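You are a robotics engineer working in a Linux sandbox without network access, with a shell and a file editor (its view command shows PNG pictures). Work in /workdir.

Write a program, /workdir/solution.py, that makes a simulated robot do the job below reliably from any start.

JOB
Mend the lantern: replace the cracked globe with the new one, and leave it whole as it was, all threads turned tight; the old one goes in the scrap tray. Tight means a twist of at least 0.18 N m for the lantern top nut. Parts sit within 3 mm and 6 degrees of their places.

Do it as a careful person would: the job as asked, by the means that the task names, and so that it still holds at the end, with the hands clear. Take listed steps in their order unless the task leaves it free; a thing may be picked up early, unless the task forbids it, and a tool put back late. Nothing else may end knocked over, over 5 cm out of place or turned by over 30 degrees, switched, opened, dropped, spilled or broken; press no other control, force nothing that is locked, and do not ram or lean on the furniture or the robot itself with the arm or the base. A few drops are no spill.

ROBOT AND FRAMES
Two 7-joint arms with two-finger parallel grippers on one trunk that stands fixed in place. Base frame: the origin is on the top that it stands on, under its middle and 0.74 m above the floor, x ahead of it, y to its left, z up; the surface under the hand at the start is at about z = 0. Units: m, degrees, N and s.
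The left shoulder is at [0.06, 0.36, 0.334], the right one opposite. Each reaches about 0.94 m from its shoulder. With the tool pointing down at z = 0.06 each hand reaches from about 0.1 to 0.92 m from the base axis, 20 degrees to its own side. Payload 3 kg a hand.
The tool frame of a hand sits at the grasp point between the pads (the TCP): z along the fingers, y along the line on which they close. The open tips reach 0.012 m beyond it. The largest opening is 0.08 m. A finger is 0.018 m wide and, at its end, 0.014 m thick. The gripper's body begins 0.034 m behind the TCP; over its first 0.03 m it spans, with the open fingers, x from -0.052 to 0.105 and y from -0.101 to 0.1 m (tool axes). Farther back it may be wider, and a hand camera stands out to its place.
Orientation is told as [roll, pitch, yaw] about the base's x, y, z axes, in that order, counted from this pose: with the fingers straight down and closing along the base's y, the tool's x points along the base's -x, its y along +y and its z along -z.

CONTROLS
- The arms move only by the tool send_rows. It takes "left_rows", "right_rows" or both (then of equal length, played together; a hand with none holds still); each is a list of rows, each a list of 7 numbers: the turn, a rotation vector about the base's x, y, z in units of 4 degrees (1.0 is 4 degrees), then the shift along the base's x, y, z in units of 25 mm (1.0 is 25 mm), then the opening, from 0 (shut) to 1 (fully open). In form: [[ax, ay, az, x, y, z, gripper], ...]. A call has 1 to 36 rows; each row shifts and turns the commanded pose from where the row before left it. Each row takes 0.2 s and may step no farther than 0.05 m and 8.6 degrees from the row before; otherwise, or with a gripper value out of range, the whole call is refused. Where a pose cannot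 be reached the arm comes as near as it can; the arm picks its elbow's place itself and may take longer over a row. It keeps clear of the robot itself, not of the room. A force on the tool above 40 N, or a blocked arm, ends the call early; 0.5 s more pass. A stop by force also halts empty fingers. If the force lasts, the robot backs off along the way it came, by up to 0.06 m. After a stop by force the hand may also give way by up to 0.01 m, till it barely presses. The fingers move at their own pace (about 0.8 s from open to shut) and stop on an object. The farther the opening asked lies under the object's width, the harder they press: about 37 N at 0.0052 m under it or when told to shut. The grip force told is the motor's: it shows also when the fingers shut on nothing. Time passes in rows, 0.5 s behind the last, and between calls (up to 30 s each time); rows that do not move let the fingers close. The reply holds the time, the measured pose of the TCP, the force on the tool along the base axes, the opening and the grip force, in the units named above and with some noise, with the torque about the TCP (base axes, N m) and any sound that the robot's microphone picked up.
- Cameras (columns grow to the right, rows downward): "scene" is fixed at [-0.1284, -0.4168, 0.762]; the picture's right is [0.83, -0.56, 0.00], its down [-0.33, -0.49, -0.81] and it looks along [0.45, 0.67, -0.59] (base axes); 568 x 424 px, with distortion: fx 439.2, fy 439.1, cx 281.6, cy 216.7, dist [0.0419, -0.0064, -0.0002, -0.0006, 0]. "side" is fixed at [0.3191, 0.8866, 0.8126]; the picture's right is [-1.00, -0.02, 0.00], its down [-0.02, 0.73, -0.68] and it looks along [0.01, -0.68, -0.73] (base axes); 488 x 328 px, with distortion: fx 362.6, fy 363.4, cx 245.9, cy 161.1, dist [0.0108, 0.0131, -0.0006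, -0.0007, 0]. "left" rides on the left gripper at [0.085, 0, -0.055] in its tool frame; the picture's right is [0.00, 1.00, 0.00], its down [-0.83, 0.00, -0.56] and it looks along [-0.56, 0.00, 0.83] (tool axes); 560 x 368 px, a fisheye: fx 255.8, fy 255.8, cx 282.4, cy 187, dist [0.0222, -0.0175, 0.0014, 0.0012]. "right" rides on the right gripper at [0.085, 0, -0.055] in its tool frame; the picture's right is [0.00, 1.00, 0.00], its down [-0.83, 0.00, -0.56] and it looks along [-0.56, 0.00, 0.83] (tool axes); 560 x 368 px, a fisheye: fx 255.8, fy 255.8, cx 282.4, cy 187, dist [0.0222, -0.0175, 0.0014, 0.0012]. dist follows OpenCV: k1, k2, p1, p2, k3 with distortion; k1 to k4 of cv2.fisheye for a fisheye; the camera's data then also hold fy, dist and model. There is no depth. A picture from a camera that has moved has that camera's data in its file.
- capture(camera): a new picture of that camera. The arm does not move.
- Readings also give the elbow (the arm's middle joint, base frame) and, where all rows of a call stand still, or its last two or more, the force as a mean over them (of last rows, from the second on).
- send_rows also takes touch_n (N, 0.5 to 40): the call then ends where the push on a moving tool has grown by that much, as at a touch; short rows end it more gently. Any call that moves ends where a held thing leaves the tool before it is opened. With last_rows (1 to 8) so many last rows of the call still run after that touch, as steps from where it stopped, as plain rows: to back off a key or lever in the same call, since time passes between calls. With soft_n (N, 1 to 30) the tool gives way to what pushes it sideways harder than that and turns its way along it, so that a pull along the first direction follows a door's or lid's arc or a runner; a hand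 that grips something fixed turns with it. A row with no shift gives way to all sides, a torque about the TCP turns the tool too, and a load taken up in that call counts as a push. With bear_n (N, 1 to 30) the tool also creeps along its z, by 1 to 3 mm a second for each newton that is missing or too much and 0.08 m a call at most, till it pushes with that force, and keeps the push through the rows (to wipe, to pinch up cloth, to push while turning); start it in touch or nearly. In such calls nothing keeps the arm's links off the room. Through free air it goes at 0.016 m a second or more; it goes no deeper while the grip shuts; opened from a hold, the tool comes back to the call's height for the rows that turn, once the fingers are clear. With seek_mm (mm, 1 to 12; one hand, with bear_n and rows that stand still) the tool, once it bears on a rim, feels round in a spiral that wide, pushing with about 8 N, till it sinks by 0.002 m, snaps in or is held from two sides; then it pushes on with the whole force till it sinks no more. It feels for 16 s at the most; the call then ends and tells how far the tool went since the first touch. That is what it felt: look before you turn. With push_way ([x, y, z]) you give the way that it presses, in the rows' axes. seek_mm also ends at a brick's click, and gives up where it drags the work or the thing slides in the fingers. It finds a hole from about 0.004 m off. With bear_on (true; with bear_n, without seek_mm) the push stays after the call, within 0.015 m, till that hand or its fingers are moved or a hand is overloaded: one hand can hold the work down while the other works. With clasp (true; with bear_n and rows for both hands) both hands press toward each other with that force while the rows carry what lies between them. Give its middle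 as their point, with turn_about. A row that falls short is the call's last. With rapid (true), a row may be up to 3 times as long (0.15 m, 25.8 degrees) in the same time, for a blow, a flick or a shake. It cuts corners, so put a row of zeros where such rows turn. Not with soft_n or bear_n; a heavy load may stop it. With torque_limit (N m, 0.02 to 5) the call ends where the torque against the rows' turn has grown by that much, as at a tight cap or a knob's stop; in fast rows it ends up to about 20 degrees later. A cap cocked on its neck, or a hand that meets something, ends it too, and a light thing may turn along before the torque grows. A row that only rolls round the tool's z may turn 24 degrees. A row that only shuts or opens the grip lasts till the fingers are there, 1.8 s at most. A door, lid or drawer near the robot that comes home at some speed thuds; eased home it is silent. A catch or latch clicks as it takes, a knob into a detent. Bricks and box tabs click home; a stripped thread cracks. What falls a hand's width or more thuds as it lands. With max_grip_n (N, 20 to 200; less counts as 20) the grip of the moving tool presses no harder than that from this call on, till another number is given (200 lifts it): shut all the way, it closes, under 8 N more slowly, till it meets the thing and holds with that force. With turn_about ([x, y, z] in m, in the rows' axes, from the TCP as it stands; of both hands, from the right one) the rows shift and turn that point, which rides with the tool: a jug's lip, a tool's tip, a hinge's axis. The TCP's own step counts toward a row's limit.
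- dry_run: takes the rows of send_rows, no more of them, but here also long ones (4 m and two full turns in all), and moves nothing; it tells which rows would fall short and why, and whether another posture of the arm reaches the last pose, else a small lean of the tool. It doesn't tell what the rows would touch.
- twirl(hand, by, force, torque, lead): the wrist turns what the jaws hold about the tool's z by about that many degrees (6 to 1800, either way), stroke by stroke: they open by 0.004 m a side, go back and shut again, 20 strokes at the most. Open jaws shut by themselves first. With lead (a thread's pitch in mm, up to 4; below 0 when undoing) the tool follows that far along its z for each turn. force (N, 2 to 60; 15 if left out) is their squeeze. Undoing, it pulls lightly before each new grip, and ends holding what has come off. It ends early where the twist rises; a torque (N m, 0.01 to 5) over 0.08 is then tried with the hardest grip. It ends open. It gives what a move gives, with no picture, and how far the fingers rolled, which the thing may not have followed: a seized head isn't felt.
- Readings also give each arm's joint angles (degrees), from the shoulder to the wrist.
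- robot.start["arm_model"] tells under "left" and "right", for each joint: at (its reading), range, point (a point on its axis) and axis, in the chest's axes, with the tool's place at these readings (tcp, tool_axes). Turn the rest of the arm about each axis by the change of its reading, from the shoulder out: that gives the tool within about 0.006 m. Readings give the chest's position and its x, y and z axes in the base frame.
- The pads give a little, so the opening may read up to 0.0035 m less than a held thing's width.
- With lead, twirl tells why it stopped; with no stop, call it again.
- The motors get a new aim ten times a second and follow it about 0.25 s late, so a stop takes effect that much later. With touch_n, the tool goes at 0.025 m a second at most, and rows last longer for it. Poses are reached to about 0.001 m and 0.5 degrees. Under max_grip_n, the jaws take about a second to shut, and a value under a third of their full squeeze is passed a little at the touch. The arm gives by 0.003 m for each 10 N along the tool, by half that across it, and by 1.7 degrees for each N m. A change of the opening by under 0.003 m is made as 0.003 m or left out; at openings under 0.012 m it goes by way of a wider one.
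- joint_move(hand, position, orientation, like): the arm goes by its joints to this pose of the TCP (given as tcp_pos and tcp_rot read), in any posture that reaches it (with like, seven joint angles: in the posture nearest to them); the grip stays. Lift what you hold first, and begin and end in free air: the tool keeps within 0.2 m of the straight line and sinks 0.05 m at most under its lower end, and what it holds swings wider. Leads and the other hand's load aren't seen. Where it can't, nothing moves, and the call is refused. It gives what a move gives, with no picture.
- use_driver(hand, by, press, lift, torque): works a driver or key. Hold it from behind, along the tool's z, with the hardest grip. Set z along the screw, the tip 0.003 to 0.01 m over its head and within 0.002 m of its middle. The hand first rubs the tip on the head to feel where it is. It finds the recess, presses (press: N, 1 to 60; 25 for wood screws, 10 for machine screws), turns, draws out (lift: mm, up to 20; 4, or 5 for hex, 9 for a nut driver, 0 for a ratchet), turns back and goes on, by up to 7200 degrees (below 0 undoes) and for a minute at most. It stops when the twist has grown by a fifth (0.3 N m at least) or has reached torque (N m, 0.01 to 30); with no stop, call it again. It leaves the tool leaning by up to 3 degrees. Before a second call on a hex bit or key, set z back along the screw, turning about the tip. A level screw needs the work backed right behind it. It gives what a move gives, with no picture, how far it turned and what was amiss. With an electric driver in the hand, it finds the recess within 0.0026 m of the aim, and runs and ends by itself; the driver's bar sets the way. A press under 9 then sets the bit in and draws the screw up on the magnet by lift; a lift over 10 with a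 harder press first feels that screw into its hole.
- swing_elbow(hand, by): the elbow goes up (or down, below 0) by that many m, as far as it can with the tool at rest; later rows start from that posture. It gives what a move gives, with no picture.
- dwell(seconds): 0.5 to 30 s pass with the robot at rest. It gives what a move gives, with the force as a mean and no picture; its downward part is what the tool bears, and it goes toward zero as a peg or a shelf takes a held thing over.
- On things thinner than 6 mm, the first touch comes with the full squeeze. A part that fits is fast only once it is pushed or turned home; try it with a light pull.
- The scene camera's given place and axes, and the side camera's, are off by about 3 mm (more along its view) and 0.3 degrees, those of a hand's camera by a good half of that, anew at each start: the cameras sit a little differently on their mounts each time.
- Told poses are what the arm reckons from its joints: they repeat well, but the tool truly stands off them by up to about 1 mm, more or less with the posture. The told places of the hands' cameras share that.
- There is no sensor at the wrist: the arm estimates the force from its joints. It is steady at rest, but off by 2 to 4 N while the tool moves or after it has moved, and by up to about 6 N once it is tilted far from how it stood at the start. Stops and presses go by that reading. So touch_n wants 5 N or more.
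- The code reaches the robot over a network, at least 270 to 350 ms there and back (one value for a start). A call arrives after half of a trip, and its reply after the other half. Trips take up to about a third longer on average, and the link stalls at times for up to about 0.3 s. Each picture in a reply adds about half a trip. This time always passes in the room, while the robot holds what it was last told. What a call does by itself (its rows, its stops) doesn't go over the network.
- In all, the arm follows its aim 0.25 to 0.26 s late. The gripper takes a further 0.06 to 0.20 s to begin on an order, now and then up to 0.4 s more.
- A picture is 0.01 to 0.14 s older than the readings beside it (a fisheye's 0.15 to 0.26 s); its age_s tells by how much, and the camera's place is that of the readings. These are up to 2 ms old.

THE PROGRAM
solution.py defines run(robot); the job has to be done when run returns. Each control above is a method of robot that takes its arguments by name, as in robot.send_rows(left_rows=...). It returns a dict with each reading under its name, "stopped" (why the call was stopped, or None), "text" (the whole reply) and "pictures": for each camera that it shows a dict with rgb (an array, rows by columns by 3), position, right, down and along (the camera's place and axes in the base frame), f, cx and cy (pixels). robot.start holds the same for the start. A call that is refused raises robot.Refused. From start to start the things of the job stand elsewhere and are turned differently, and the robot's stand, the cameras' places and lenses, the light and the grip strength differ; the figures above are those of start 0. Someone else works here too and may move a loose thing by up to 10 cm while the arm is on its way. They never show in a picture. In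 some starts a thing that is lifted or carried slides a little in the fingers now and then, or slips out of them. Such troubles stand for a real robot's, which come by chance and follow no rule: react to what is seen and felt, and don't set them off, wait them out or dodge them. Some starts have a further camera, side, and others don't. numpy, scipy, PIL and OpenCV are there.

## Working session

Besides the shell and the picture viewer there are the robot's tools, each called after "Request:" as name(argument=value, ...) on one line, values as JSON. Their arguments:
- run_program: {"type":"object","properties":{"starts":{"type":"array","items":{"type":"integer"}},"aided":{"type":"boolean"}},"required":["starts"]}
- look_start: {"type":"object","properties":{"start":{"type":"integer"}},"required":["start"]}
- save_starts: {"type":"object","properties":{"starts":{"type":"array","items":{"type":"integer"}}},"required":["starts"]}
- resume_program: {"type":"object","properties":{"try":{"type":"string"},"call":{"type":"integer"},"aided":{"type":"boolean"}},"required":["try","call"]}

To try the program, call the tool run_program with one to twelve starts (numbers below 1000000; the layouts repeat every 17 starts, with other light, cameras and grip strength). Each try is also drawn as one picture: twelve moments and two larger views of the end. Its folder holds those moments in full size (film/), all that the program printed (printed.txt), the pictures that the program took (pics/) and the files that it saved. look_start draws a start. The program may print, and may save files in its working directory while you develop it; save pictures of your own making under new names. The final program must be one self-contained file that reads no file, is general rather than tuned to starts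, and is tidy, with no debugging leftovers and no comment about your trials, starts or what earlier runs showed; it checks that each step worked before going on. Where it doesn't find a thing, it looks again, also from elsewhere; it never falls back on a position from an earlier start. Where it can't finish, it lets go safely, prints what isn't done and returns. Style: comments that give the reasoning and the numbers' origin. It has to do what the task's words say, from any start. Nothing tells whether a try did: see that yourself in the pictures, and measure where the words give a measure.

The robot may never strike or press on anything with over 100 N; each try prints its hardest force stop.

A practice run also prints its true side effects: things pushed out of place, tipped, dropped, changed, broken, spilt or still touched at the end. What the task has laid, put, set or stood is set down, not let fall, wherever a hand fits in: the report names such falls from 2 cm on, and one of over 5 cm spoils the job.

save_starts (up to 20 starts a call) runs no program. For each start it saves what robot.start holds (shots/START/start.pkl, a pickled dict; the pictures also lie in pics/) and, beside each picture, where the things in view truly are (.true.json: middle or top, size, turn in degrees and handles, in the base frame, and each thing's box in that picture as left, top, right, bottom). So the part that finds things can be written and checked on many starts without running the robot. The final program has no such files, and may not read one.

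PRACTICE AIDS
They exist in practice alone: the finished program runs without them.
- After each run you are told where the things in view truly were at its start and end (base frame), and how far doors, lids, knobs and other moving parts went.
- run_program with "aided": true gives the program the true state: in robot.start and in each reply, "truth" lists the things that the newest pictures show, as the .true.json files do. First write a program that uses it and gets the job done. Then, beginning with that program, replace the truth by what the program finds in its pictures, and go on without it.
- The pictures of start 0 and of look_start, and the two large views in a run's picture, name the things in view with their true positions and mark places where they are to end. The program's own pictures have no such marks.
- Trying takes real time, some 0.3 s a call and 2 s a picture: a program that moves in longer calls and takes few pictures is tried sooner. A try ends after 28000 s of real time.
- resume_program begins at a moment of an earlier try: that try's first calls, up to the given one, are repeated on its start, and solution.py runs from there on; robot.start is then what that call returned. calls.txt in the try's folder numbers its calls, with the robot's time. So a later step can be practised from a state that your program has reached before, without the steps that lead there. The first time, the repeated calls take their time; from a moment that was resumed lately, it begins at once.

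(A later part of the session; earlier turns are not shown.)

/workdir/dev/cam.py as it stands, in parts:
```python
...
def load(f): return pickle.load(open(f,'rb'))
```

View /workdir/dev/a.png

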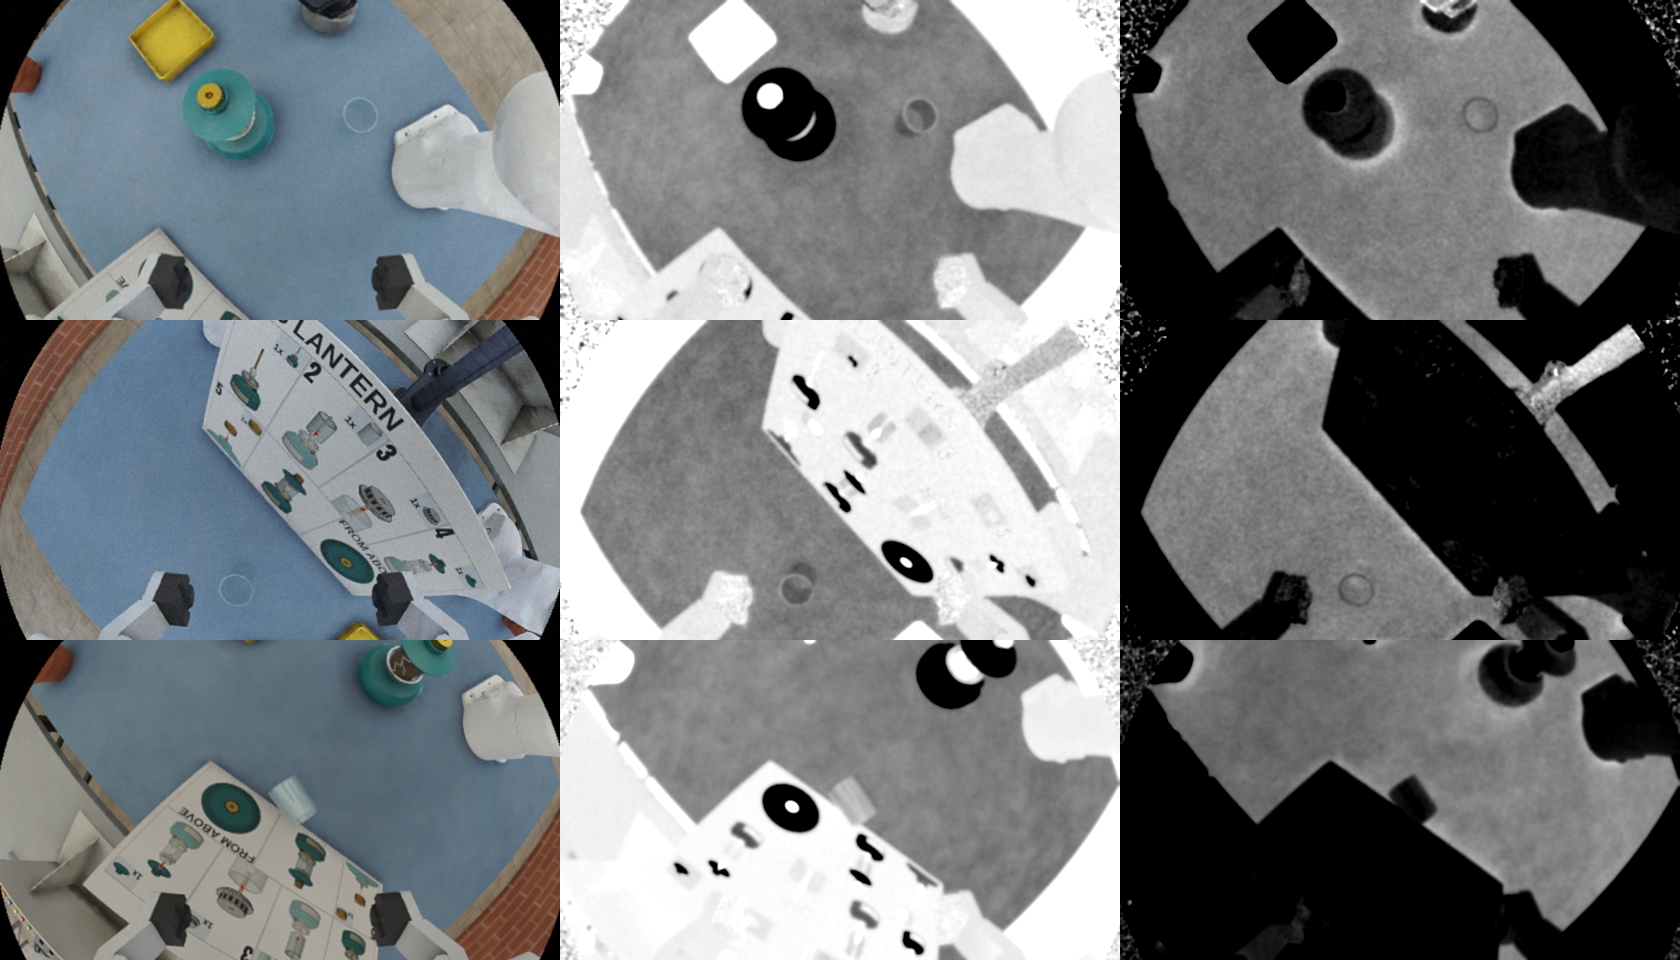

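```bash
mkdir -p /workdir/src; cd /workdir/src; cat > a_geo.py <<'EOF'
import cv2
import numpy as np
from scipy import ndimage
from scipy.spatial.transform import Rotation

MM = 0.001
UP = np.array([0.0, 0.0, 1.0])
FINGERS_DOWN = np.diag([-1.0, 1.0, -1.0])   # the tool's axes at roll = pitch = yaw = 0


def turn(vector):
    """The rotation matrix of a rotation vector (radians)."""
    return cv2.Rodrigues(np.asarray(vector, float))[0]


def turn_between(start, end):
    """The rotation vector (radians, base axes) that takes one set of axes to another."""
    return Rotation.from_matrix(end @ start.T).as_rotvec()


def unit(vector):
    return vector / max(np.linalg.norm(vector), 1e-12)


def level(heading):
    """The level unit vector with this heading (degrees from the base's x)."""
    return np.array([np.cos(np.radians(heading)), np.sin(np.radians(heading)), 0.0])


def heading_of(vector):
    return np.degrees(np.arctan2(vector[1], vector[0]))


def degrees_between(a, b):
    return np.degrees(np.arccos(np.clip(unit(a) @ unit(b), -1, 1)))


def tool_axes(heading, slant=0.0):
    """Fingers down and the hand camera facing the heading; a slant leans the back of the
    hand that way, which brings the camera over the TCP (straight above it at 57 degrees)."""
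    return turn(np.radians(heading) * UP) @ turn([0, np.radians(slant), 0]) @ FINGERS_DOWN


def axes_along(axis):
    """Any right-handed axes whose z is the given one."""
    x = unit(np.cross([0.0, 1.0, 0.0] if abs(axis[1]) < 0.9 else UP, axis))
    return np.column_stack([x, np.cross(axis, x), axis])


class Shape:
    """A solid of revolution. Sizes are given in mm as (radius, height over its foot).

    outline: its outer profile, bottom to top.  rims: circles that show as sharp edges.
    walls: (radius, from, to) of cylinders whose outline shows.  lines: circles that show
    as a thin pale line (the end of a glass tube).  bore: the radius of a hollow middle.
    """

    def __init__(self, outline, rims=(), walls=(), lines=(), bore=0.0, clear=False):
        self.r, self.z = np.array(outline, float).T * MM
        self.z = self.z + 1e-7 * np.arange(len(self.z))   # np.interp wants rising heights
        self.rims, self.walls, self.lines = (np.array(x, float) * MM for x in (rims, walls, lines))
        self.bore, self.clear = bore * MM, clear
        self.radius, self.height = self.r.max(), self.z[-1]

    def radius_at(self, z):
        return np.interp(z, self.z, self.r, left=-1.0, right=-1.0)


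class Body:
    """A shape at a place: the middle of its foot, and its axis."""

    def __init__(self, shape, foot, axis=UP):
        self.shape, self.foot, self.axis = shape, np.array(foot, float), unit(np.array(axis, float))

    def at(self, height):
        return self.foot + height * self.axis

    @property
    def middle(self):
        return self.at(self.shape.height / 2)

    @property
    def lean(self):
        return degrees_between(self.axis, UP)

    def seen_from(self, origin, axes):
        return Body(self.shape, axes.T @ (self.foot - origin), axes.T @ self.axis)

    def carried_to(self, origin, axes):
        return Body(self.shape, origin + axes @ self.foot, axes @ self.axis)

    def cylindrical(self, points):
        offset = points - self.foot
        z = offset @ self.axis
        return np.sqrt(np.maximum((offset * offset).sum(-1) - z * z, 0)), z

    def contains(self, points):
        r, z = self.cylindrical(points)
        return (r < self.shape.radius_at(z)) & (r >= self.shape.bore)


NUT = Shape([(13, 0), (13, 13)], rims=[(13, 0), (12.7, 13), (4.5, 13)], walls=[(13, 1, 12)])
HOOD = Shape([(44, 0), (44, 2), (16, 12), (16, 25)], rims=[(44, 2), (16, 25), (3.6, 25)],
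             walls=[(16, 13, 24)])
RING = Shape([(24.5, 0), (24.5, 6), (29, 6), (29, 9), (22, 9), (22, 21)],
             rims=[(29, 9), (29, 6), (22, 21), (3.6, 21)], walls=[(22, 10, 20)])
NEW_GLOBE = Shape([(28, 0), (28, 70)], lines=[(26.8, 70)], bore=25.5, clear=True)
OLD_GLOBE = Shape([(28, 0), (28, 70)], rims=[(28, 70)], walls=[(28, 8, 68)], bore=25.5)
BASE = Shape([(60, 0), (60, 35), (45, 50), (13, 56), (13, 73), (35, 73), (35, 83), (3, 83), (3, 197)],
             rims=[(35, 83), (30, 83)], walls=[(3, 125, 195)])
SEAT = {"globe": 77 * MM, "ring": 141 * MM, "hood": 162 * MM, "nut": 187 * MM}
EOF
cat > b_vision.py <<'EOF'
class Mount:
    """How far a camera sits off its told place: a shift and a turn in its own axes."""

    def __init__(self):
        self.error = np.zeros(6)
        self.known = False


class View:
    """A picture with its camera; for a hand camera also the hand's (place, axes, opening)."""

    def __init__(self, picture, mount=None, hand=None):
        self.rgb = np.asarray(picture["rgb"], np.float32)
        self.told_place = np.array(picture["position"], float)
        told = np.column_stack([picture[k] for k in ("right", "down", "along")])
        self.told_axes = Rotation.from_matrix(told).as_matrix()
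        self.focal = np.array([picture["f"], picture.get("fy", picture["f"])], float)
        self.centre = np.array([picture["cx"], picture["cy"]], float)
        self.dist = np.r_[np.array(picture.get("dist", ()), float), np.zeros(5)]
        self.fisheye = picture.get("model") == "fisheye"
        self.mount, self.hand = mount or Mount(), hand
        self._colours = None

    def pose(self, nudge=0.0):
        error = self.mount.error + nudge
        return self.told_place + self.told_axes @ error[:3], self.told_axes @ turn(error[3:])

    def project(self, points, nudge=0.0):
        """Pixels of points in the base frame; far off the picture for those behind the camera."""
        place, axes = self.pose(nudge)
        x, y, z = np.moveaxis((points - place) @ axes, -1, 0)
        k = self.dist
        if self.fisheye:
            r = np.maximum(np.hypot(x, y), 1e-9)
            angle = np.minimum(np.arctan2(r, z), 1.5)
            a = angle * angle
            scale = angle * (1 + a * (k[0] + a * (k[1] + a * (k[2] + a * k[3])))) / r
            u, v = x * scale, y * scale
        else:
            z = np.maximum(z, 0.5 * np.hypot(x, y) + 1e-6)
            x, y = x / z, y / z
            a = x * x + y * y
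            scale = 1 + a * (k[0] + a * (k[1] + a * k[4]))
            u = x * scale + 2 * k[2] * x * y + k[3] * (a + 2 * x * x)
            v = y * scale + k[2] * (a + 2 * y * y) + 2 * k[3] * x * y
        return np.stack([u, v], -1) * self.focal + self.centre

    def shows(self, pixels, border=3):
        """Which pixels lie in the picture (a fisheye's is black beyond 62 degrees)."""
        rows, columns = self.rgb.shape[:2]
        u, v = pixels[..., 0], pixels[..., 1]
        inside = (u > border) & (u < columns - 1 - border) & (v > border) & (v < rows - 1 - border)
        if self.fisheye:
            inside &= np.linalg.norm(pixels - self.centre, axis=-1) < 0.5 * columns - 8 - border
        return inside

    def behind_hand(self, points):
        """Which points the hand itself hides or holds between its pads."""
        if self.hand is None:
            return np.zeros(points.shape[:-1], bool)
        tcp, axes, opening = self.hand
        eye = (self.pose()[0] - tcp) @ axes
        way = (points - tcp) @ axes - eye
        way = np.where(np.abs(way) < 1e-9, 1e-9, way)
        half = opening / 2
        boxes = [((-24 * MM, -0.11, -0.1), (24 * MM, 0.11, -32 * MM))]
        for side in (-1, 1):   # pad and shank of each finger, 1.5 mm too large all round
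            boxes.append(((-10.5 * MM, side * (half - 1.5 * MM), -7 * MM),
                          (10.5 * MM, side * (half + 17 * MM), 13.5 * MM)))
            boxes.append(((-12 * MM, side * (half + 6 * MM), -34 * MM),
                          (12 * MM, side * (half + 30 * MM), -2 * MM)))
        hidden = np.zeros(points.shape[:-1], bool)
        for corners in boxes:
            a, b = ((np.array(corner) - eye) / way for corner in corners)
            enter, leave = np.minimum(a, b).max(-1), np.maximum(a, b).min(-1)
            hidden |= (enter < leave) & (enter < 1) & (leave > 0)
        return hidden

    def visible(self, points, bodies=()):
        """Which points are in the picture and hidden neither by the hand nor by these bodies."""
        seen = self.shows(self.project(points)) & ~self.behind_hand(points)
        way = self.pose()[0] - points
        way /= np.linalg.norm(way, axis=-1, keepdims=True)
        steps = (0.7 + 150 * np.linspace(0, 1, 60) ** 2) * MM
        sight = points[:, None] + steps[:, None] * way[:, None]
        for body in bodies:
            if not body.shape.clear:
                r, z = body.cylindrical(sight)
                seen &= ~((r < body.shape.radius_at(z) - 0.15 * MM) & (r > body.shape.bore)).any(1)
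        return seen


def sample(image, pixels, how=cv2.INTER_LINEAR):
    """The image's values at an array of pixels."""
    flat = pixels.reshape(-1, 2).astype(np.float32)
    count = len(flat)
    flat = np.concatenate([flat, np.zeros((1000 - count % 1000, 2), np.float32)]).reshape(-1, 1000, 2)
    values = cv2.remap(image, flat, None, how, borderMode=cv2.BORDER_REPLICATE)
    return values.reshape((-1,) + image.shape[2:])[:count].reshape(pixels.shape[:-1] + image.shape[2:])


def outline_points(view, body, bodies=(), spacing=3.0):
    """Points on the body's visible edges, about `spacing` pixels apart: their places, the
    edges' directions, and for pale lines their width in pixels (0 for plain edges)."""
    shape, axes = body.shape, axes_along(body.axis)
    eye = (view.pose()[0] - body.foot) @ axes
    per_metre = view.focal[0] / np.linalg.norm(eye - [0, 0, shape.height / 2])
    points, ways, widths = [], [], []
    circles = [(r, z, 0.0) for r, z in shape.rims] + [(r, z, 2.4 * MM * per_metre) for r, z in shape.lines]
    for r, z, width in circles:
        a = np.linspace(0, 2 * np.pi, int(np.clip(2 * np.pi * r * per_metre / spacing, 12, 120)), False)
        points.append(np.column_stack([r * np.cos(a), r * np.sin(a), np.full_like(a, z)]))
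        ways.append(np.column_stack([-np.sin(a), np.cos(a), 0 * a]))
        widths.append(np.full_like(a, width))
    aside = np.hypot(eye[0], eye[1])
    for r, low, high in shape.walls:
        if aside > 1.5 * r:
            length = (high - low) * per_metre * aside / np.linalg.norm(eye - [0, 0, high])
            z = np.linspace(low, high, int(np.clip(length / spacing, 2, 40)))
            for a in np.arctan2(eye[1], eye[0]) + np.arccos(r / aside) * np.array([-1, 1]):
                points.append(np.column_stack([0 * z + r * np.cos(a), 0 * z + r * np.sin(a), z]))
                ways.append(np.tile(UP, (len(z), 1)))
                widths.append(0 * z)
    points = body.foot + np.concatenate(points) @ axes.T
    seen = view.visible(points, [body, *bodies])
    return points[seen], (np.concatenate(ways) @ axes.T)[seen], np.concatenate(widths)[seen]


def find_edges(view, points, ways, widths, reach):
    """Search across each expected edge, `reach` pixels to either side.

    Gives the pixels found, the directions searched in, and the contrast there (grey levels).
    """
    pixels = view.project(points)
    along = view.project(points + 0.1 * MM * ways) - pixels
    along /= np.maximum(np.linalg.norm(along, axis=1, keepdims=True), 1e-9)
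    across = along[:, ::-1] * [-1, 1]
    step = 0.5
    offsets = np.arange(-reach - 6, reach + 6.1, step)
    line = pixels[:, None] + offsets[:, None] * across[:, None]
    profile = sum(sample(view.rgb, line + s * along[:, None], cv2.INTER_CUBIC) for s in (-1, 0, 1)) / 3
    # Both filters are scaled so that a sharp step or line gives about its own contrast.
    response = 4 * np.linalg.norm(ndimage.gaussian_filter1d(profile, 0.7 / step, 1, order=1), axis=2)
    for width in np.unique(widths[widths > 0]):
        sigma = max(0.9, 0.45 * width) / step
        ridge = -ndimage.gaussian_filter1d(profile[widths == width] @ [0.5, 0.4, 0.1], sigma, 1, order=2)
        response[widths == width] = 3 * sigma ** 2 * np.maximum(ridge, 0)
    peaks = np.zeros_like(response)
    inner = response[:, 1:-1]
    peaks[:, 1:-1] = inner * ((inner >= response[:, :-2]) & (inner > response[:, 2:]))
    # A near edge is preferred to a stronger one farther off.
    worth = np.sqrt(peaks) * np.exp(-(offsets / reach) ** 2) * (np.abs(offsets) <= reach)
    best = np.clip(worth.argmax(1), 1, len(offsets) - 2)
    index = np.arange(len(points))
    before, top, after = (response[index, best + i] for i in (-1, 0, 1))
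    between = np.clip(0.5 * (before - after) / np.minimum(before - 2 * top + after, -1e-6), -0.5, 0.5)
    found = pixels + (offsets[best] + step * between)[:, None] * across
    return found, across, top * (worth[index, best] > 0)


class Fit:
    """What a fit gave: the bodies, the share of their visible edges found in place, how many
    edge points there were, and the pose's standard deviations."""

    def __init__(self, bodies, share, count, spread):
        self.bodies, self.body = bodies, bodies[0]
        self.share, self.count, self.spread = share, count, spread


def fit(views, bodies, slack, frame=np.eye(3), others=(), reaches=(8, 4, 2.5, 2), mount=None):
    """Move the bodies, as one, until their edges lie on those in the views.

    slack: how far they may shift along (m) and turn about (radians) the frame's axes, as
    standard deviations. With a mount given, the camera's error is solved for as well.
    """
    # The task gives the mount's error as about 1.6 mm (more along the view) and 0.17 degrees.
    camera_slack = [2 * MM, 2 * MM, 3 * MM, 0.004, 0.004, 0.004] if mount else [0] * 6
    slack = np.r_[slack, camera_slack].astype(float)
    free = np.flatnonzero(slack > 0)
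    pivot = bodies[0].middle
    total = np.r_[np.zeros(6), mount.error if mount else np.zeros(6)]

    def moved(points, change):
        return pivot + frame @ change[:3] + (points - pivot) @ turn(frame @ change[3:6]).T

    for reach in reaches:
        edges = []
        for view in views:
            parts = [outline_points(view, body, [*bodies, *others]) for body in bodies]
            points, ways, widths = (np.concatenate(x) for x in zip(*parts))
            if len(points):
                edges.append((view, points, *find_edges(view, points, ways, widths, reach)))
        if not edges:
            return Fit(bodies, 0.0, 0, slack)

        def misses(change):
            return np.concatenate([((view.project(moved(points, change), change[6:]) - found) * across).sum(1)
                                   for view, points, found, across, _ in edges])

        contrast = np.concatenate([edge[4] for edge in edges])
        trust = np.clip((contrast - 3) / 9, 0, 1)   # grain alone gives some 3 grey levels
        change = np.zeros(12)
        miss = misses(change)
        slopes = np.column_stack([(misses(1e-5 * np.eye(12)[i]) - miss) / 1e-5 for i in free])
        for scale in reach * np.array([0.8, 0.5, 0.35, 0.25, 0.25]):
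            # Neighbouring points err alike, so each counts as good to 0.7 px only.
            weight = trust / (1 + ((miss + slopes @ change[free]) / scale) ** 2) ** 2 / 0.7 ** 2
            normal = slopes.T @ (weight[:, None] * slopes) + np.diag(slack[free] ** -2.0)
            change[free] = -np.linalg.solve(normal, slopes.T @ (weight * miss) + total[free] / slack[free] ** 2)
        miss = miss + slopes @ change[free]
        bodies = [Body(b.shape, moved(b.foot, change), turn(frame @ change[3:6]) @ b.axis) for b in bodies]
        pivot = bodies[0].middle
        total += change
        if mount:
            mount.error = total[6:].copy()
    spread = np.zeros(12)
    spread[free] = np.sqrt(np.diag(np.linalg.inv(normal)))
    return Fit(bodies, np.mean((np.abs(miss) < 0.8) & (contrast > 6)), len(miss), spread)
EOF
cd ../dev; cat > use.py <<'EOF'
import glob,pickle,os
_src=''.join(open(f).read()+'\n\n' for f in sorted(glob.glob('/workdir/src/[a-y]_*.py')))
exec(compile(_src,'src','exec'),globals())
np.set_printoptions(precision=2,suppress=True,linewidth=200)
def rpy2R(rpy): return Rotation.from_euler('xyz',rpy,degrees=True).as_matrix()@FINGERS_DOWN
def ldv(f,mount=None,h='right'):
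    d=pickle.load(open(f,'rb')); s=d['state']
    hand=(np.array(s[h+'_tcp_pos']),rpy2R(s[h+'_tcp_rot']),s[h+'_grip_width']) if h+'_tcp_pos' in s else None
    v=View(d['pic'],mount,hand); v.truth=d['truth']; return v
def overlay(v,bodies,others=(),sc=3,pad=12,reach=2,size=None):
    px=[];fo=[]
    for b in bodies:
        p,w,k=outline_points(v,b,[*bodies,*others])
        if len(p): px.append(v.project(p)); f,a,c=find_edges(v,p,w,k,reach); fo.append((np.linalg.norm(f-px[-1],axis=1)<0.8)&(c>6))
    if not px: return cv2.resize(v.rgb[:,:,::-1].astype(np.uint8),(size or 400,size or 400))
    px=np.concatenate(px); ok=np.concatenate(fo); lo=np.maximum(px.min(0)-pad,0).astype(int); hi=(px.max(0)+pad).astype(int)
    im=v.rgb[lo[1]:hi[1],lo[0]:hi[0],::-1].astype(np.uint8)
    if size: sc=size/max(im.shape[:2])
    im=cv2.resize(im,None,fx=sc,fy=sc,interpolation=cv2.INTER_CUBIC)
    for p,o in zip(px,ok): cv2.circle(im,tuple(np.round(((p-lo+0.5)*sc-0.5)*16).astype(int)),20,(0,255,0) if o else (0,0,255),-1,cv2.LINE_AA,4)
    return im
def tile(ims,cols,out='/workdir/dev/a.png'):
    H=max(i.shape[0] for i in ims); W=max(i.shape[1] for i in ims)
    ims=[cv2.copyMakeBorder(i,0,H-i.shape[0],0,W-i.shape[1],0) for i in ims]
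    while len(ims)%cols: ims.append(ims[0]*0)
    cv2.imwrite(out,np.vstack([np.hstack(ims[i:i+cols]) for i in range(0,len(ims),cols)]))
EOF
cat > t1.py <<'EOF'
from use import *
import time
for s in (1,2,3,4,5,12):
    m=Mount(); V=[ldv(f'../runs/007_start{s}/c{i}.pkl',m) for i in range(7)]
    c=np.array(V[0].truth['gas lantern base']['centre'])*[1,1,0]
    B=[Body(HOOD,c+SEAT['hood']*UP),Body(NUT,c+SEAT['nut']*UP)]
    t=time.time()
    f=fit(V,B,[.01,.01,.001,0,0,0],reaches=(12,8,4,2.5,2,2),mount=m)
    print(s,'share %.2f'%f.share,f.count,'pos',(f.body.foot-B[0].foot)*1e3,'mount',m.error[:3]*1e3,np.degrees(m.error[3:]),'sd',f.spread[[0,1,2,6,7,8]]*1e3,'%.1fs'%(time.time()-t))
    print('    per view',*[((fit([v],f.bodies,[.01,.01,.01,0,0,0],reaches=(3,2,2)).body.foot-f.body.foot)*1e3).round(1) for v in V])
    if s==1: tile([overlay(v,f.bodies,size=420) for v in V[:4]],4)
EOF
python3 t1.py
```

```text
1 share 0.70 1817 pos [-0.65  0.67  0.44] mount [1.45 0.65 1.72] [ 0.34 -0.25  0.34] sd [0.02 0.02 0.11 0.13 0.14 0.11] 0.3s
    per view [-0.2 -0.2 -0.1] [0.  0.1 0.2] [-0.  -0.2  0.3] [-0.2  0.1 -0.3] [-0.  -0.4  0. ] [ 0.1  0.  -0.6] [-0.4  0.3 -0.2]
2 share 0.72 1791 pos [-0.8   0.69  0.08] mount [-0.73 -1.69 -1.33] [-0.17  0.26 -0.01] sd [0.02 0.02 0.11 0.13 0.14 0.11] 0.2s
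    per view [ 0.4  0.1 -0.4] [-0.1 -0.1  0. ] [ 0.1  0.4 -0.1] [0.  0.  0.1] [ 0.2 -0.1 -0. ] [-0.2 -0.   0.1] [ 0.1 -0.1 -0.2]
3 share 0.77 1809 pos [-0.03 -1.1  -0.76] mount [ 1.15 -1.92  1.15] [-0.23  0.17 -0.12] sd [0.02 0.02 0.1  0.12 0.13 0.1 ] 0.2s
    per view [ 0.5  0.  -0.3] [ 0.1 -0.  -0.2] [-0.  0.  0.] [0.1 0.2 0.3] [-0.1 -0.1 -0.1] [ 0.  -0.1  0.2] [-0.  -0.2 -0.1]
4 share 0.74 1797 pos [0.22 1.92 0.42] mount [ 1.25  0.82 -1.26] [0.04 0.25 0.07] sd [0.02 0.02 0.11 0.13 0.14 0.11] 0.2s
    per view [-0.2 -0.  -0. ] [-0.   0.  -0.2] [-0.  -0.   0.2] [0.1 0.1 0.2] [-0.  -0.4 -0.2] [-0.1  0.  -0.3] [ 0.  -0.3  0.4]
5 share 0.76 1795 pos [-0.16  0.78  0.46] mount [-0.55 -0.34 -0.45] [-0.26  0.29  0.11] sd [0.02 0.02 0.13 0.14 0.15 0.13] 0.2s
    per view [ 0.2 -0.  -0.2] [-0.3  0.  -0.2] [ 0.2  0.7 -0.3] [ 0.  0. -0.] [ 0.  -0.1  0. ] [-0.1  0.1  0. ] [ 0.3  0.1 -0.2]
12 share 0.79 1783 pos [-0.52 -0.45 -1.09] mount [ 0.9  -0.48  1.02] [0.02 0.16 0.25] sd [0.04 0.05 0.37 0.28 0.26 0.33] 0.2s
    per view [ 0.2 -0.1 -0.1] [ 0.1  0.1 -0. ] [ 0.   0.1 -0.2] [ 0.1  0.1 -0.2] [-0.   0.1  0.1] [-0.   0.1  0.2] [-0.   0.1  0.2]
```

View /workdir/dev/a.png

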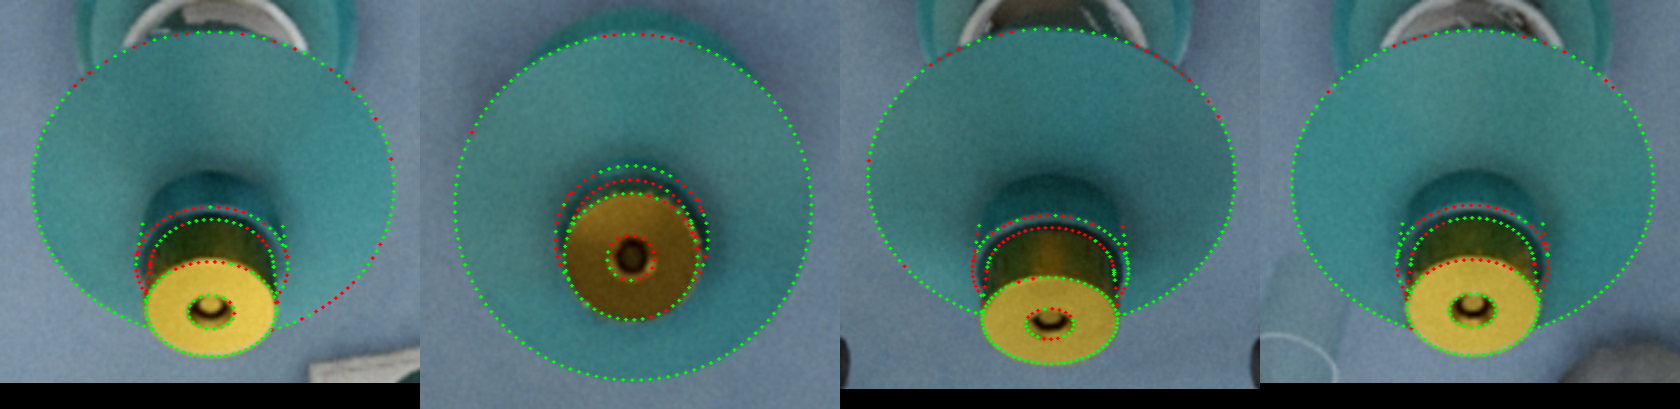

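```bash
cd /workdir/src; cat > c_search.py <<'EOF'
def ramp(value, start, end):
    """0 at start, 1 at end, linear between."""
    return np.clip((value - start) / (end - start), 0, 1).astype(np.float32)


def colours(view):
    """Maps (0 to 1) of what each pixel looks like.

    Colours are taken as log(red/green) and log(blue/green) against the blue table in the same
    picture, which cancels shade, exposure and colour cast. The table scatters by about 0.03;
    teal lies near (-0.4, -0.15), yellow near (0.35, -1), grey near (0.2, -0.15), the sooty
    globe near (0.4, -0.35) and glass seen through both walls near (0.07, -0.1).
    """
    if view.colours is None:
        logs = np.log(cv2.GaussianBlur(view.rgb, (0, 0), 1.0) + 4)
        red, blue, bright = logs[..., 0] - logs[..., 1], logs[..., 2] - logs[..., 1], logs[..., 1]
        top = np.stack(np.meshgrid(np.arange(0.1, 0.8, 0.01), np.arange(-0.5, 0.5, 0.01), [0.0]), -1)
        pixels = view.project(top.reshape(-1, 3))
        u, v = pixels[view.shows(pixels)].astype(int).T
        usual = np.column_stack([red[v, u], blue[v, u], bright[v, u]])
        usual = usual[(usual[:, 1] - usual[:, 0] > 0.15) & (usual[:, 0] > -0.45) & (usual[:, 1] > 0.02)]
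        table = np.median(usual, 0) if len(usual) > 30 else (-0.2, 0.15, 4.8)
        red, blue, bright = red - table[0], blue - table[1], bright - table[2]
        # A pale line: bright against both sides, in whichever direction it runs.
        grey = np.log(view.rgb @ np.float32([0.5, 0.4, 0.1]) + 4)
        xx, yy, xy = (ndimage.gaussian_filter(grey, 1.2, order=o) for o in ((0, 2), (2, 0), (1, 1)))
        ridge = np.hypot((xx - yy) / 2, xy) - (xx + yy) / 2
        bluish = ramp(red, 0.14, 0.10) * ramp(red, -0.16, -0.12) * ramp(bright, -0.9, -0.6)
        view.colours = {
            "table": bluish * ramp(np.abs(blue - 0.025), 0.10, 0.07) * ramp(red, 0.09, 0.06),
            "teal": ramp(red, -0.08, -0.16) * ramp(blue, -0.02, -0.07),
            "yellow": ramp(blue, -0.4, -0.55) * ramp(red, 0.05, 0.15) * ramp(red + 0.5 * blue, 0.25, 0.1),
            "grey": ramp(red, 0.08, 0.13) * ramp(red, 0.38, 0.3) * ramp(blue, -0.36, -0.28),
            "soot": ramp(red, 0.1, 0.2) * ramp(blue, -0.08, -0.15) * ramp(bright, 0.1, -0.15),
            "glass": bluish * ramp(blue, -0.03, -0.06) * ramp(bright, -0.1, 0.05),
            "line": ramp(ridge, 0.004, 0.016) * cv2.erode(bluish, np.ones((3, 3))),
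        }
    return view.colours


class Plan:
    """A square grid on the table, for looking at pictures as if from straight above."""

    def __init__(self, centre=(0.4, 0.0), half=0.65, cell=2.5 * MM):
        steps = np.arange(-half, half + cell / 2, cell)
        self.cell = cell
        self.xy = np.stack(np.meshgrid(centre[0] + steps, centre[1] + steps, indexing="ij"), -1)

    def points(self, height):
        return np.concatenate([self.xy, np.full_like(self.xy[..., :1], height)], -1)

    def lay_out(self, view, cue, height):
        """The cue as it lies on the level plane at this height, and where that plane shows."""
        pixels = view.project(self.points(height))
        shown = view.shows(pixels)
        return sample(colours(view)[cue], pixels) * shown, shown.astype(np.float32)

    def ring_mean(self, image, inner, outer):
        """For each cell, the image's mean between two radii round it."""
        steps = np.arange(-int(outer / self.cell) - 1, int(outer / self.cell) + 2) * self.cell
        radius = np.hypot(*np.meshgrid(steps, steps))
        kernel = ramp(radius, outer + self.cell / 2, outer - self.cell / 2)
        if inner > 0:
            kernel *= ramp(radius, inner - self.cell / 2, inner + self.cell / 2)
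        return cv2.filter2D(image, -1, kernel / kernel.sum(), borderType=cv2.BORDER_CONSTANT)

    def score(self, views, pattern):
        """How well each cell matches a pattern of (cue, height, inner, outer radius, weight).

        The better half of the views that show a cell count, so a thing may be hidden in some.
        """
        scores = []
        for view in views:
            total, laid = 0.0, {}
            for cue, height, inner, outer, weight in pattern:
                if (cue, height) not in laid:
                    laid[cue, height] = self.lay_out(view, cue, height)
                total = total + weight * self.ring_mean(laid[cue, height][0], inner, outer)
            shown = np.min([shown for _, shown in laid.values()], 0)
            scores.append(np.where(shown > 0, total, -9.0))
        scores = -np.sort(-np.array(scores), 0)
        counted = np.maximum(((scores > -9).sum(0) + 1) // 2, 1)
        return np.take_along_axis(np.cumsum(scores, 0), counted[None] - 1, 0)[0] / counted

    def peaks(self, score, least, most=4):
        """The best places as (score, point on the table), at least 25 mm apart."""
        score, found = score.copy(), []
        while len(found) < most and score.max() > least:
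            cell = np.unravel_index(score.argmax(), score.shape)
            found.append((score[cell], np.r_[self.xy[cell], 0.0]))
            score[np.linalg.norm(self.xy - self.xy[cell], axis=-1) < 25 * MM] = -9
        return found


def find_tray(views):
    """The scrap tray (yellow, 150 x 130 mm, its rim 30 mm high) as (middle, heading of its
    long side), or None. At the rim's height every view shows it whole, with some outer wall
    added on the near side; what most views agree on is the rim's rectangle."""
    plan = Plan()
    laid = [plan.lay_out(view, "yellow", 0.03) for view in views]
    agreed = sum(image for image, _ in laid) > 0.55 * np.maximum(sum(shown for _, shown in laid), 1)
    labels, count = ndimage.label(ndimage.binary_fill_holes(ndimage.binary_opening(agreed, iterations=2)))
    best, least = None, 0.05
    for label in range(1, count + 1):
        (x, y), sides, angle = cv2.minAreaRect(plan.xy[labels == label].astype(np.float32))
        misfit = abs(max(sides) - 0.15) + abs(min(sides) - 0.13)
        if misfit < least:
            best, least = (np.array([x, y, 0.0]), angle + 90 * (sides[1] > sides[0])), misfit
    return best


class Room:
    """Where the space over the table is free, by carving: whatever a camera sees the bare
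    table through is empty, and the rest, up to TALLEST, counts as solid."""

    CELL = 0.0125
    TALLEST = 0.28   # the leaflet, the tallest thing on the table, is 0.265 m high

    def __init__(self):
        self.corner = np.array([-0.2, -0.75, 2 * MM])
        shape = (96, 121, 32)
        self.points = self.corner + self.CELL * np.stack(np.indices(shape), -1)
        self.solid = self.points[..., 2] < self.TALLEST
        self.gaps = None

    def carve(self, view):
        table = cv2.erode(colours(view)["table"], np.ones((3, 3)))
        points = self.points[self.solid]
        pixels = view.project(points)
        empty = view.shows(pixels) & (sample(table, pixels) > 0.8)
        empty[empty] = ~view.behind_hand(points[empty])
        self.solid[self.solid] = ~empty
        self.gaps = None

    def forget(self, middle, radius):
        """Clear the column over a thing that is kept track of by itself."""
        self.solid[np.linalg.norm(self.points[..., :2] - middle[:2], axis=-1) < radius] = False
        self.gaps = None

    def gap(self, points):
        """The distance from these points to anything solid."""
        if self.gaps is None:
            # Specks that no solid joins to the table are only gaps between the views.
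            labels, _ = ndimage.label(self.solid)
            standing = np.isin(labels, labels[..., 0][self.solid[..., 0]])
            self.gaps = (ndimage.distance_transform_edt(~standing) - 0.5) * self.CELL
        cells = np.moveaxis((points - self.corner) / self.CELL, -1, 0)
        above = np.maximum(points[..., 2] - self.points[0, 0, -1, 2], 0)
        return ndimage.map_coordinates(self.gaps, cells, order=1, mode="nearest") + above
EOF
sed -i 's/self._colours = None/self.colours = None/' b_vision.py
cd ../dev; cat > t2.py <<'EOF'
from use import *
import time
PL=[("teal",0.168,0.022,0.04,0.5),("yellow",0.2,0,0.011,0.3),("teal",0.04,0.045,0.055,0.2),("teal",0.168,0.05,0.06,-0.1)]
PG=[("line",0.07,0.0255,0.028,1.0),("line",0.07,0,0.021,-0.7),("line",0.07,0.033,0.04,-0.5)]
PY=[("glass",0.028,0,0.026,1.0),("glass",0.028,0.05,0.06,-1.0)]
ims=[]
for s in (1,2,3,4,5,12):
    st=pickle.load(open(f'../shots/{s}/start.pkl','rb'))
    V=[ldv(f'../runs/007_start{s}/s{i}.pkl',None,'left' if i==0 else 'right') for i in range(5)]; T=V[-1].truth
    t=time.time(); P=Plan()
    fmt=lambda pk,n:[(round(float(a),2),((p[:2]-T[n]['centre'][:2])*1e3).round().tolist()) for a,p in pk]
    print(s,'lantern',fmt(P.peaks(P.score(V,PL),0.2,3),'gas lantern base'))
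    print('  globe',fmt(P.peaks(P.score(V,PG),0.1,3),'new globe'),'lying',fmt(P.peaks(P.score(V,PY),0.1,3),'new globe'))
    print('  tray',find_tray(V),T['scrap tray'].get('centre',T['scrap tray'].get('top')),T['scrap tray']['yaw'],'%.1fs'%(time.time()-t))
    r=Room(); t=time.time()
    for v in V+[View(p) for c,p in st['pictures'].items() if c in('scene','side')]: r.carve(v)
    r.gap(np.zeros((1,3))); H=((r.gaps<0)*r.points[...,2]).max(2)
    im=cv2.applyColorMap((H/0.28*255).astype(np.uint8)[::-1,::-1],cv2.COLORMAP_JET); ims.append(cv2.resize(im,None,fx=4,fy=4,interpolation=0))
tile(ims,3)
EOF
python3 t2.py
```

```text
1 lantern [(0.92, [-1.0, 1.0]), (0.53, [-3.0, -32.0]), (0.49, [2.0, -57.0])]
  globe [(0.74, [-3.0, 0.0]), (0.36, [657.0, -802.0]), (0.24, [589.0, -655.0])] lying [(0.37, [674.0, -702.0]), (0.23, [699.0, -705.0]), (0.22, [654.0, -720.0])]
  tray (array([ 0.27, -0.16,  0.  ]), 90.0) [0.27, -0.16, 0.004] -90.0 1.4s
2 lantern [(0.87, [3.0, -1.0]), (0.39, [15.0, -23.0]), (0.36, [25.0, 12.0])]
  globe [(0.8, [1.0, 1.0]), (0.31, [-334.0, -87.0]), (0.22, [439.0, -639.0])] lying [(0.44, [499.0, -679.0]), (0.34, [494.0, 211.0]), (0.32, [176.0, 298.0])]
  tray (array([ 0.34, -0.09,  0.  ]), 117.25534057617188) [0.336, -0.091, 0.004] -63.0 1.3s
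3 lantern [(0.92, [2.0, -4.0]), (0.45, [-1.0, 21.0]), (0.42, [24.0, -16.0])]
  globe [(0.74, [2.0, -3.0]), (0.31, [594.0, -848.0]), (0.29, [517.0, -653.0])] lying [(0.39, [302.0, 327.0]), (0.3, [304.0, 302.0]), (0.3, [612.0, -885.0])]
  tray (array([ 0.27, -0.06,  0.  ]), 90.0) [0.27, -0.06, 0.004] -90.0 1.2s
4 lantern [(0.89, [2.0, -0.0]), (0.55, [5.0, -25.0]), (0.45, [-8.0, -48.0])]
  globe [(0.48, [2.0, -0.0]), (0.32, [-213.0, -163.0]), (0.27, [469.0, -805.0])] lying [(0.36, [357.0, -750.0]), (0.33, [429.0, 142.0]), (0.32, [434.0, -778.0])]
  tray (array([ 0.27, -0.16,  0.  ]), 90.0) [0.27, -0.16, 0.004] -90.0 1.2s
5 lantern [(0.87, [-3.0, 2.0]), (0.37, [-31.0, -15.0]), (0.37, [-16.0, 25.0])]
  globe [(0.68, [-1.0, -2.0]), (0.21, [286.0, 348.0]), (0.19, [141.0, 223.0])] lying [(0.23, [-146.0, -182.0]), (0.23, [-304.0, 223.0]), (0.21, [-296.0, 136.0])]
  tray (array([0.38, 0.31, 0.  ]), 90.0) [0.38, 0.31, 0.015] 90.0 1.2s
12 lantern [(0.87, [2.0, -4.0]), (0.43, [22.0, -21.0]), (0.36, [24.0, 9.0])]
  globe [(0.33, [184.0, -763.0]), (0.31, [-481.0, -160.0]), (0.27, [201.0, -800.0])] lying [(0.96, [1.0, -8.0]), (0.79, [4.0, 17.0]), (0.61, [-1.0, -33.0])]
  tray (array([ 0.27, -0.16,  0.  ]), 90.0) [0.27, -0.16, 0.004] -90.0 1.4s
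```

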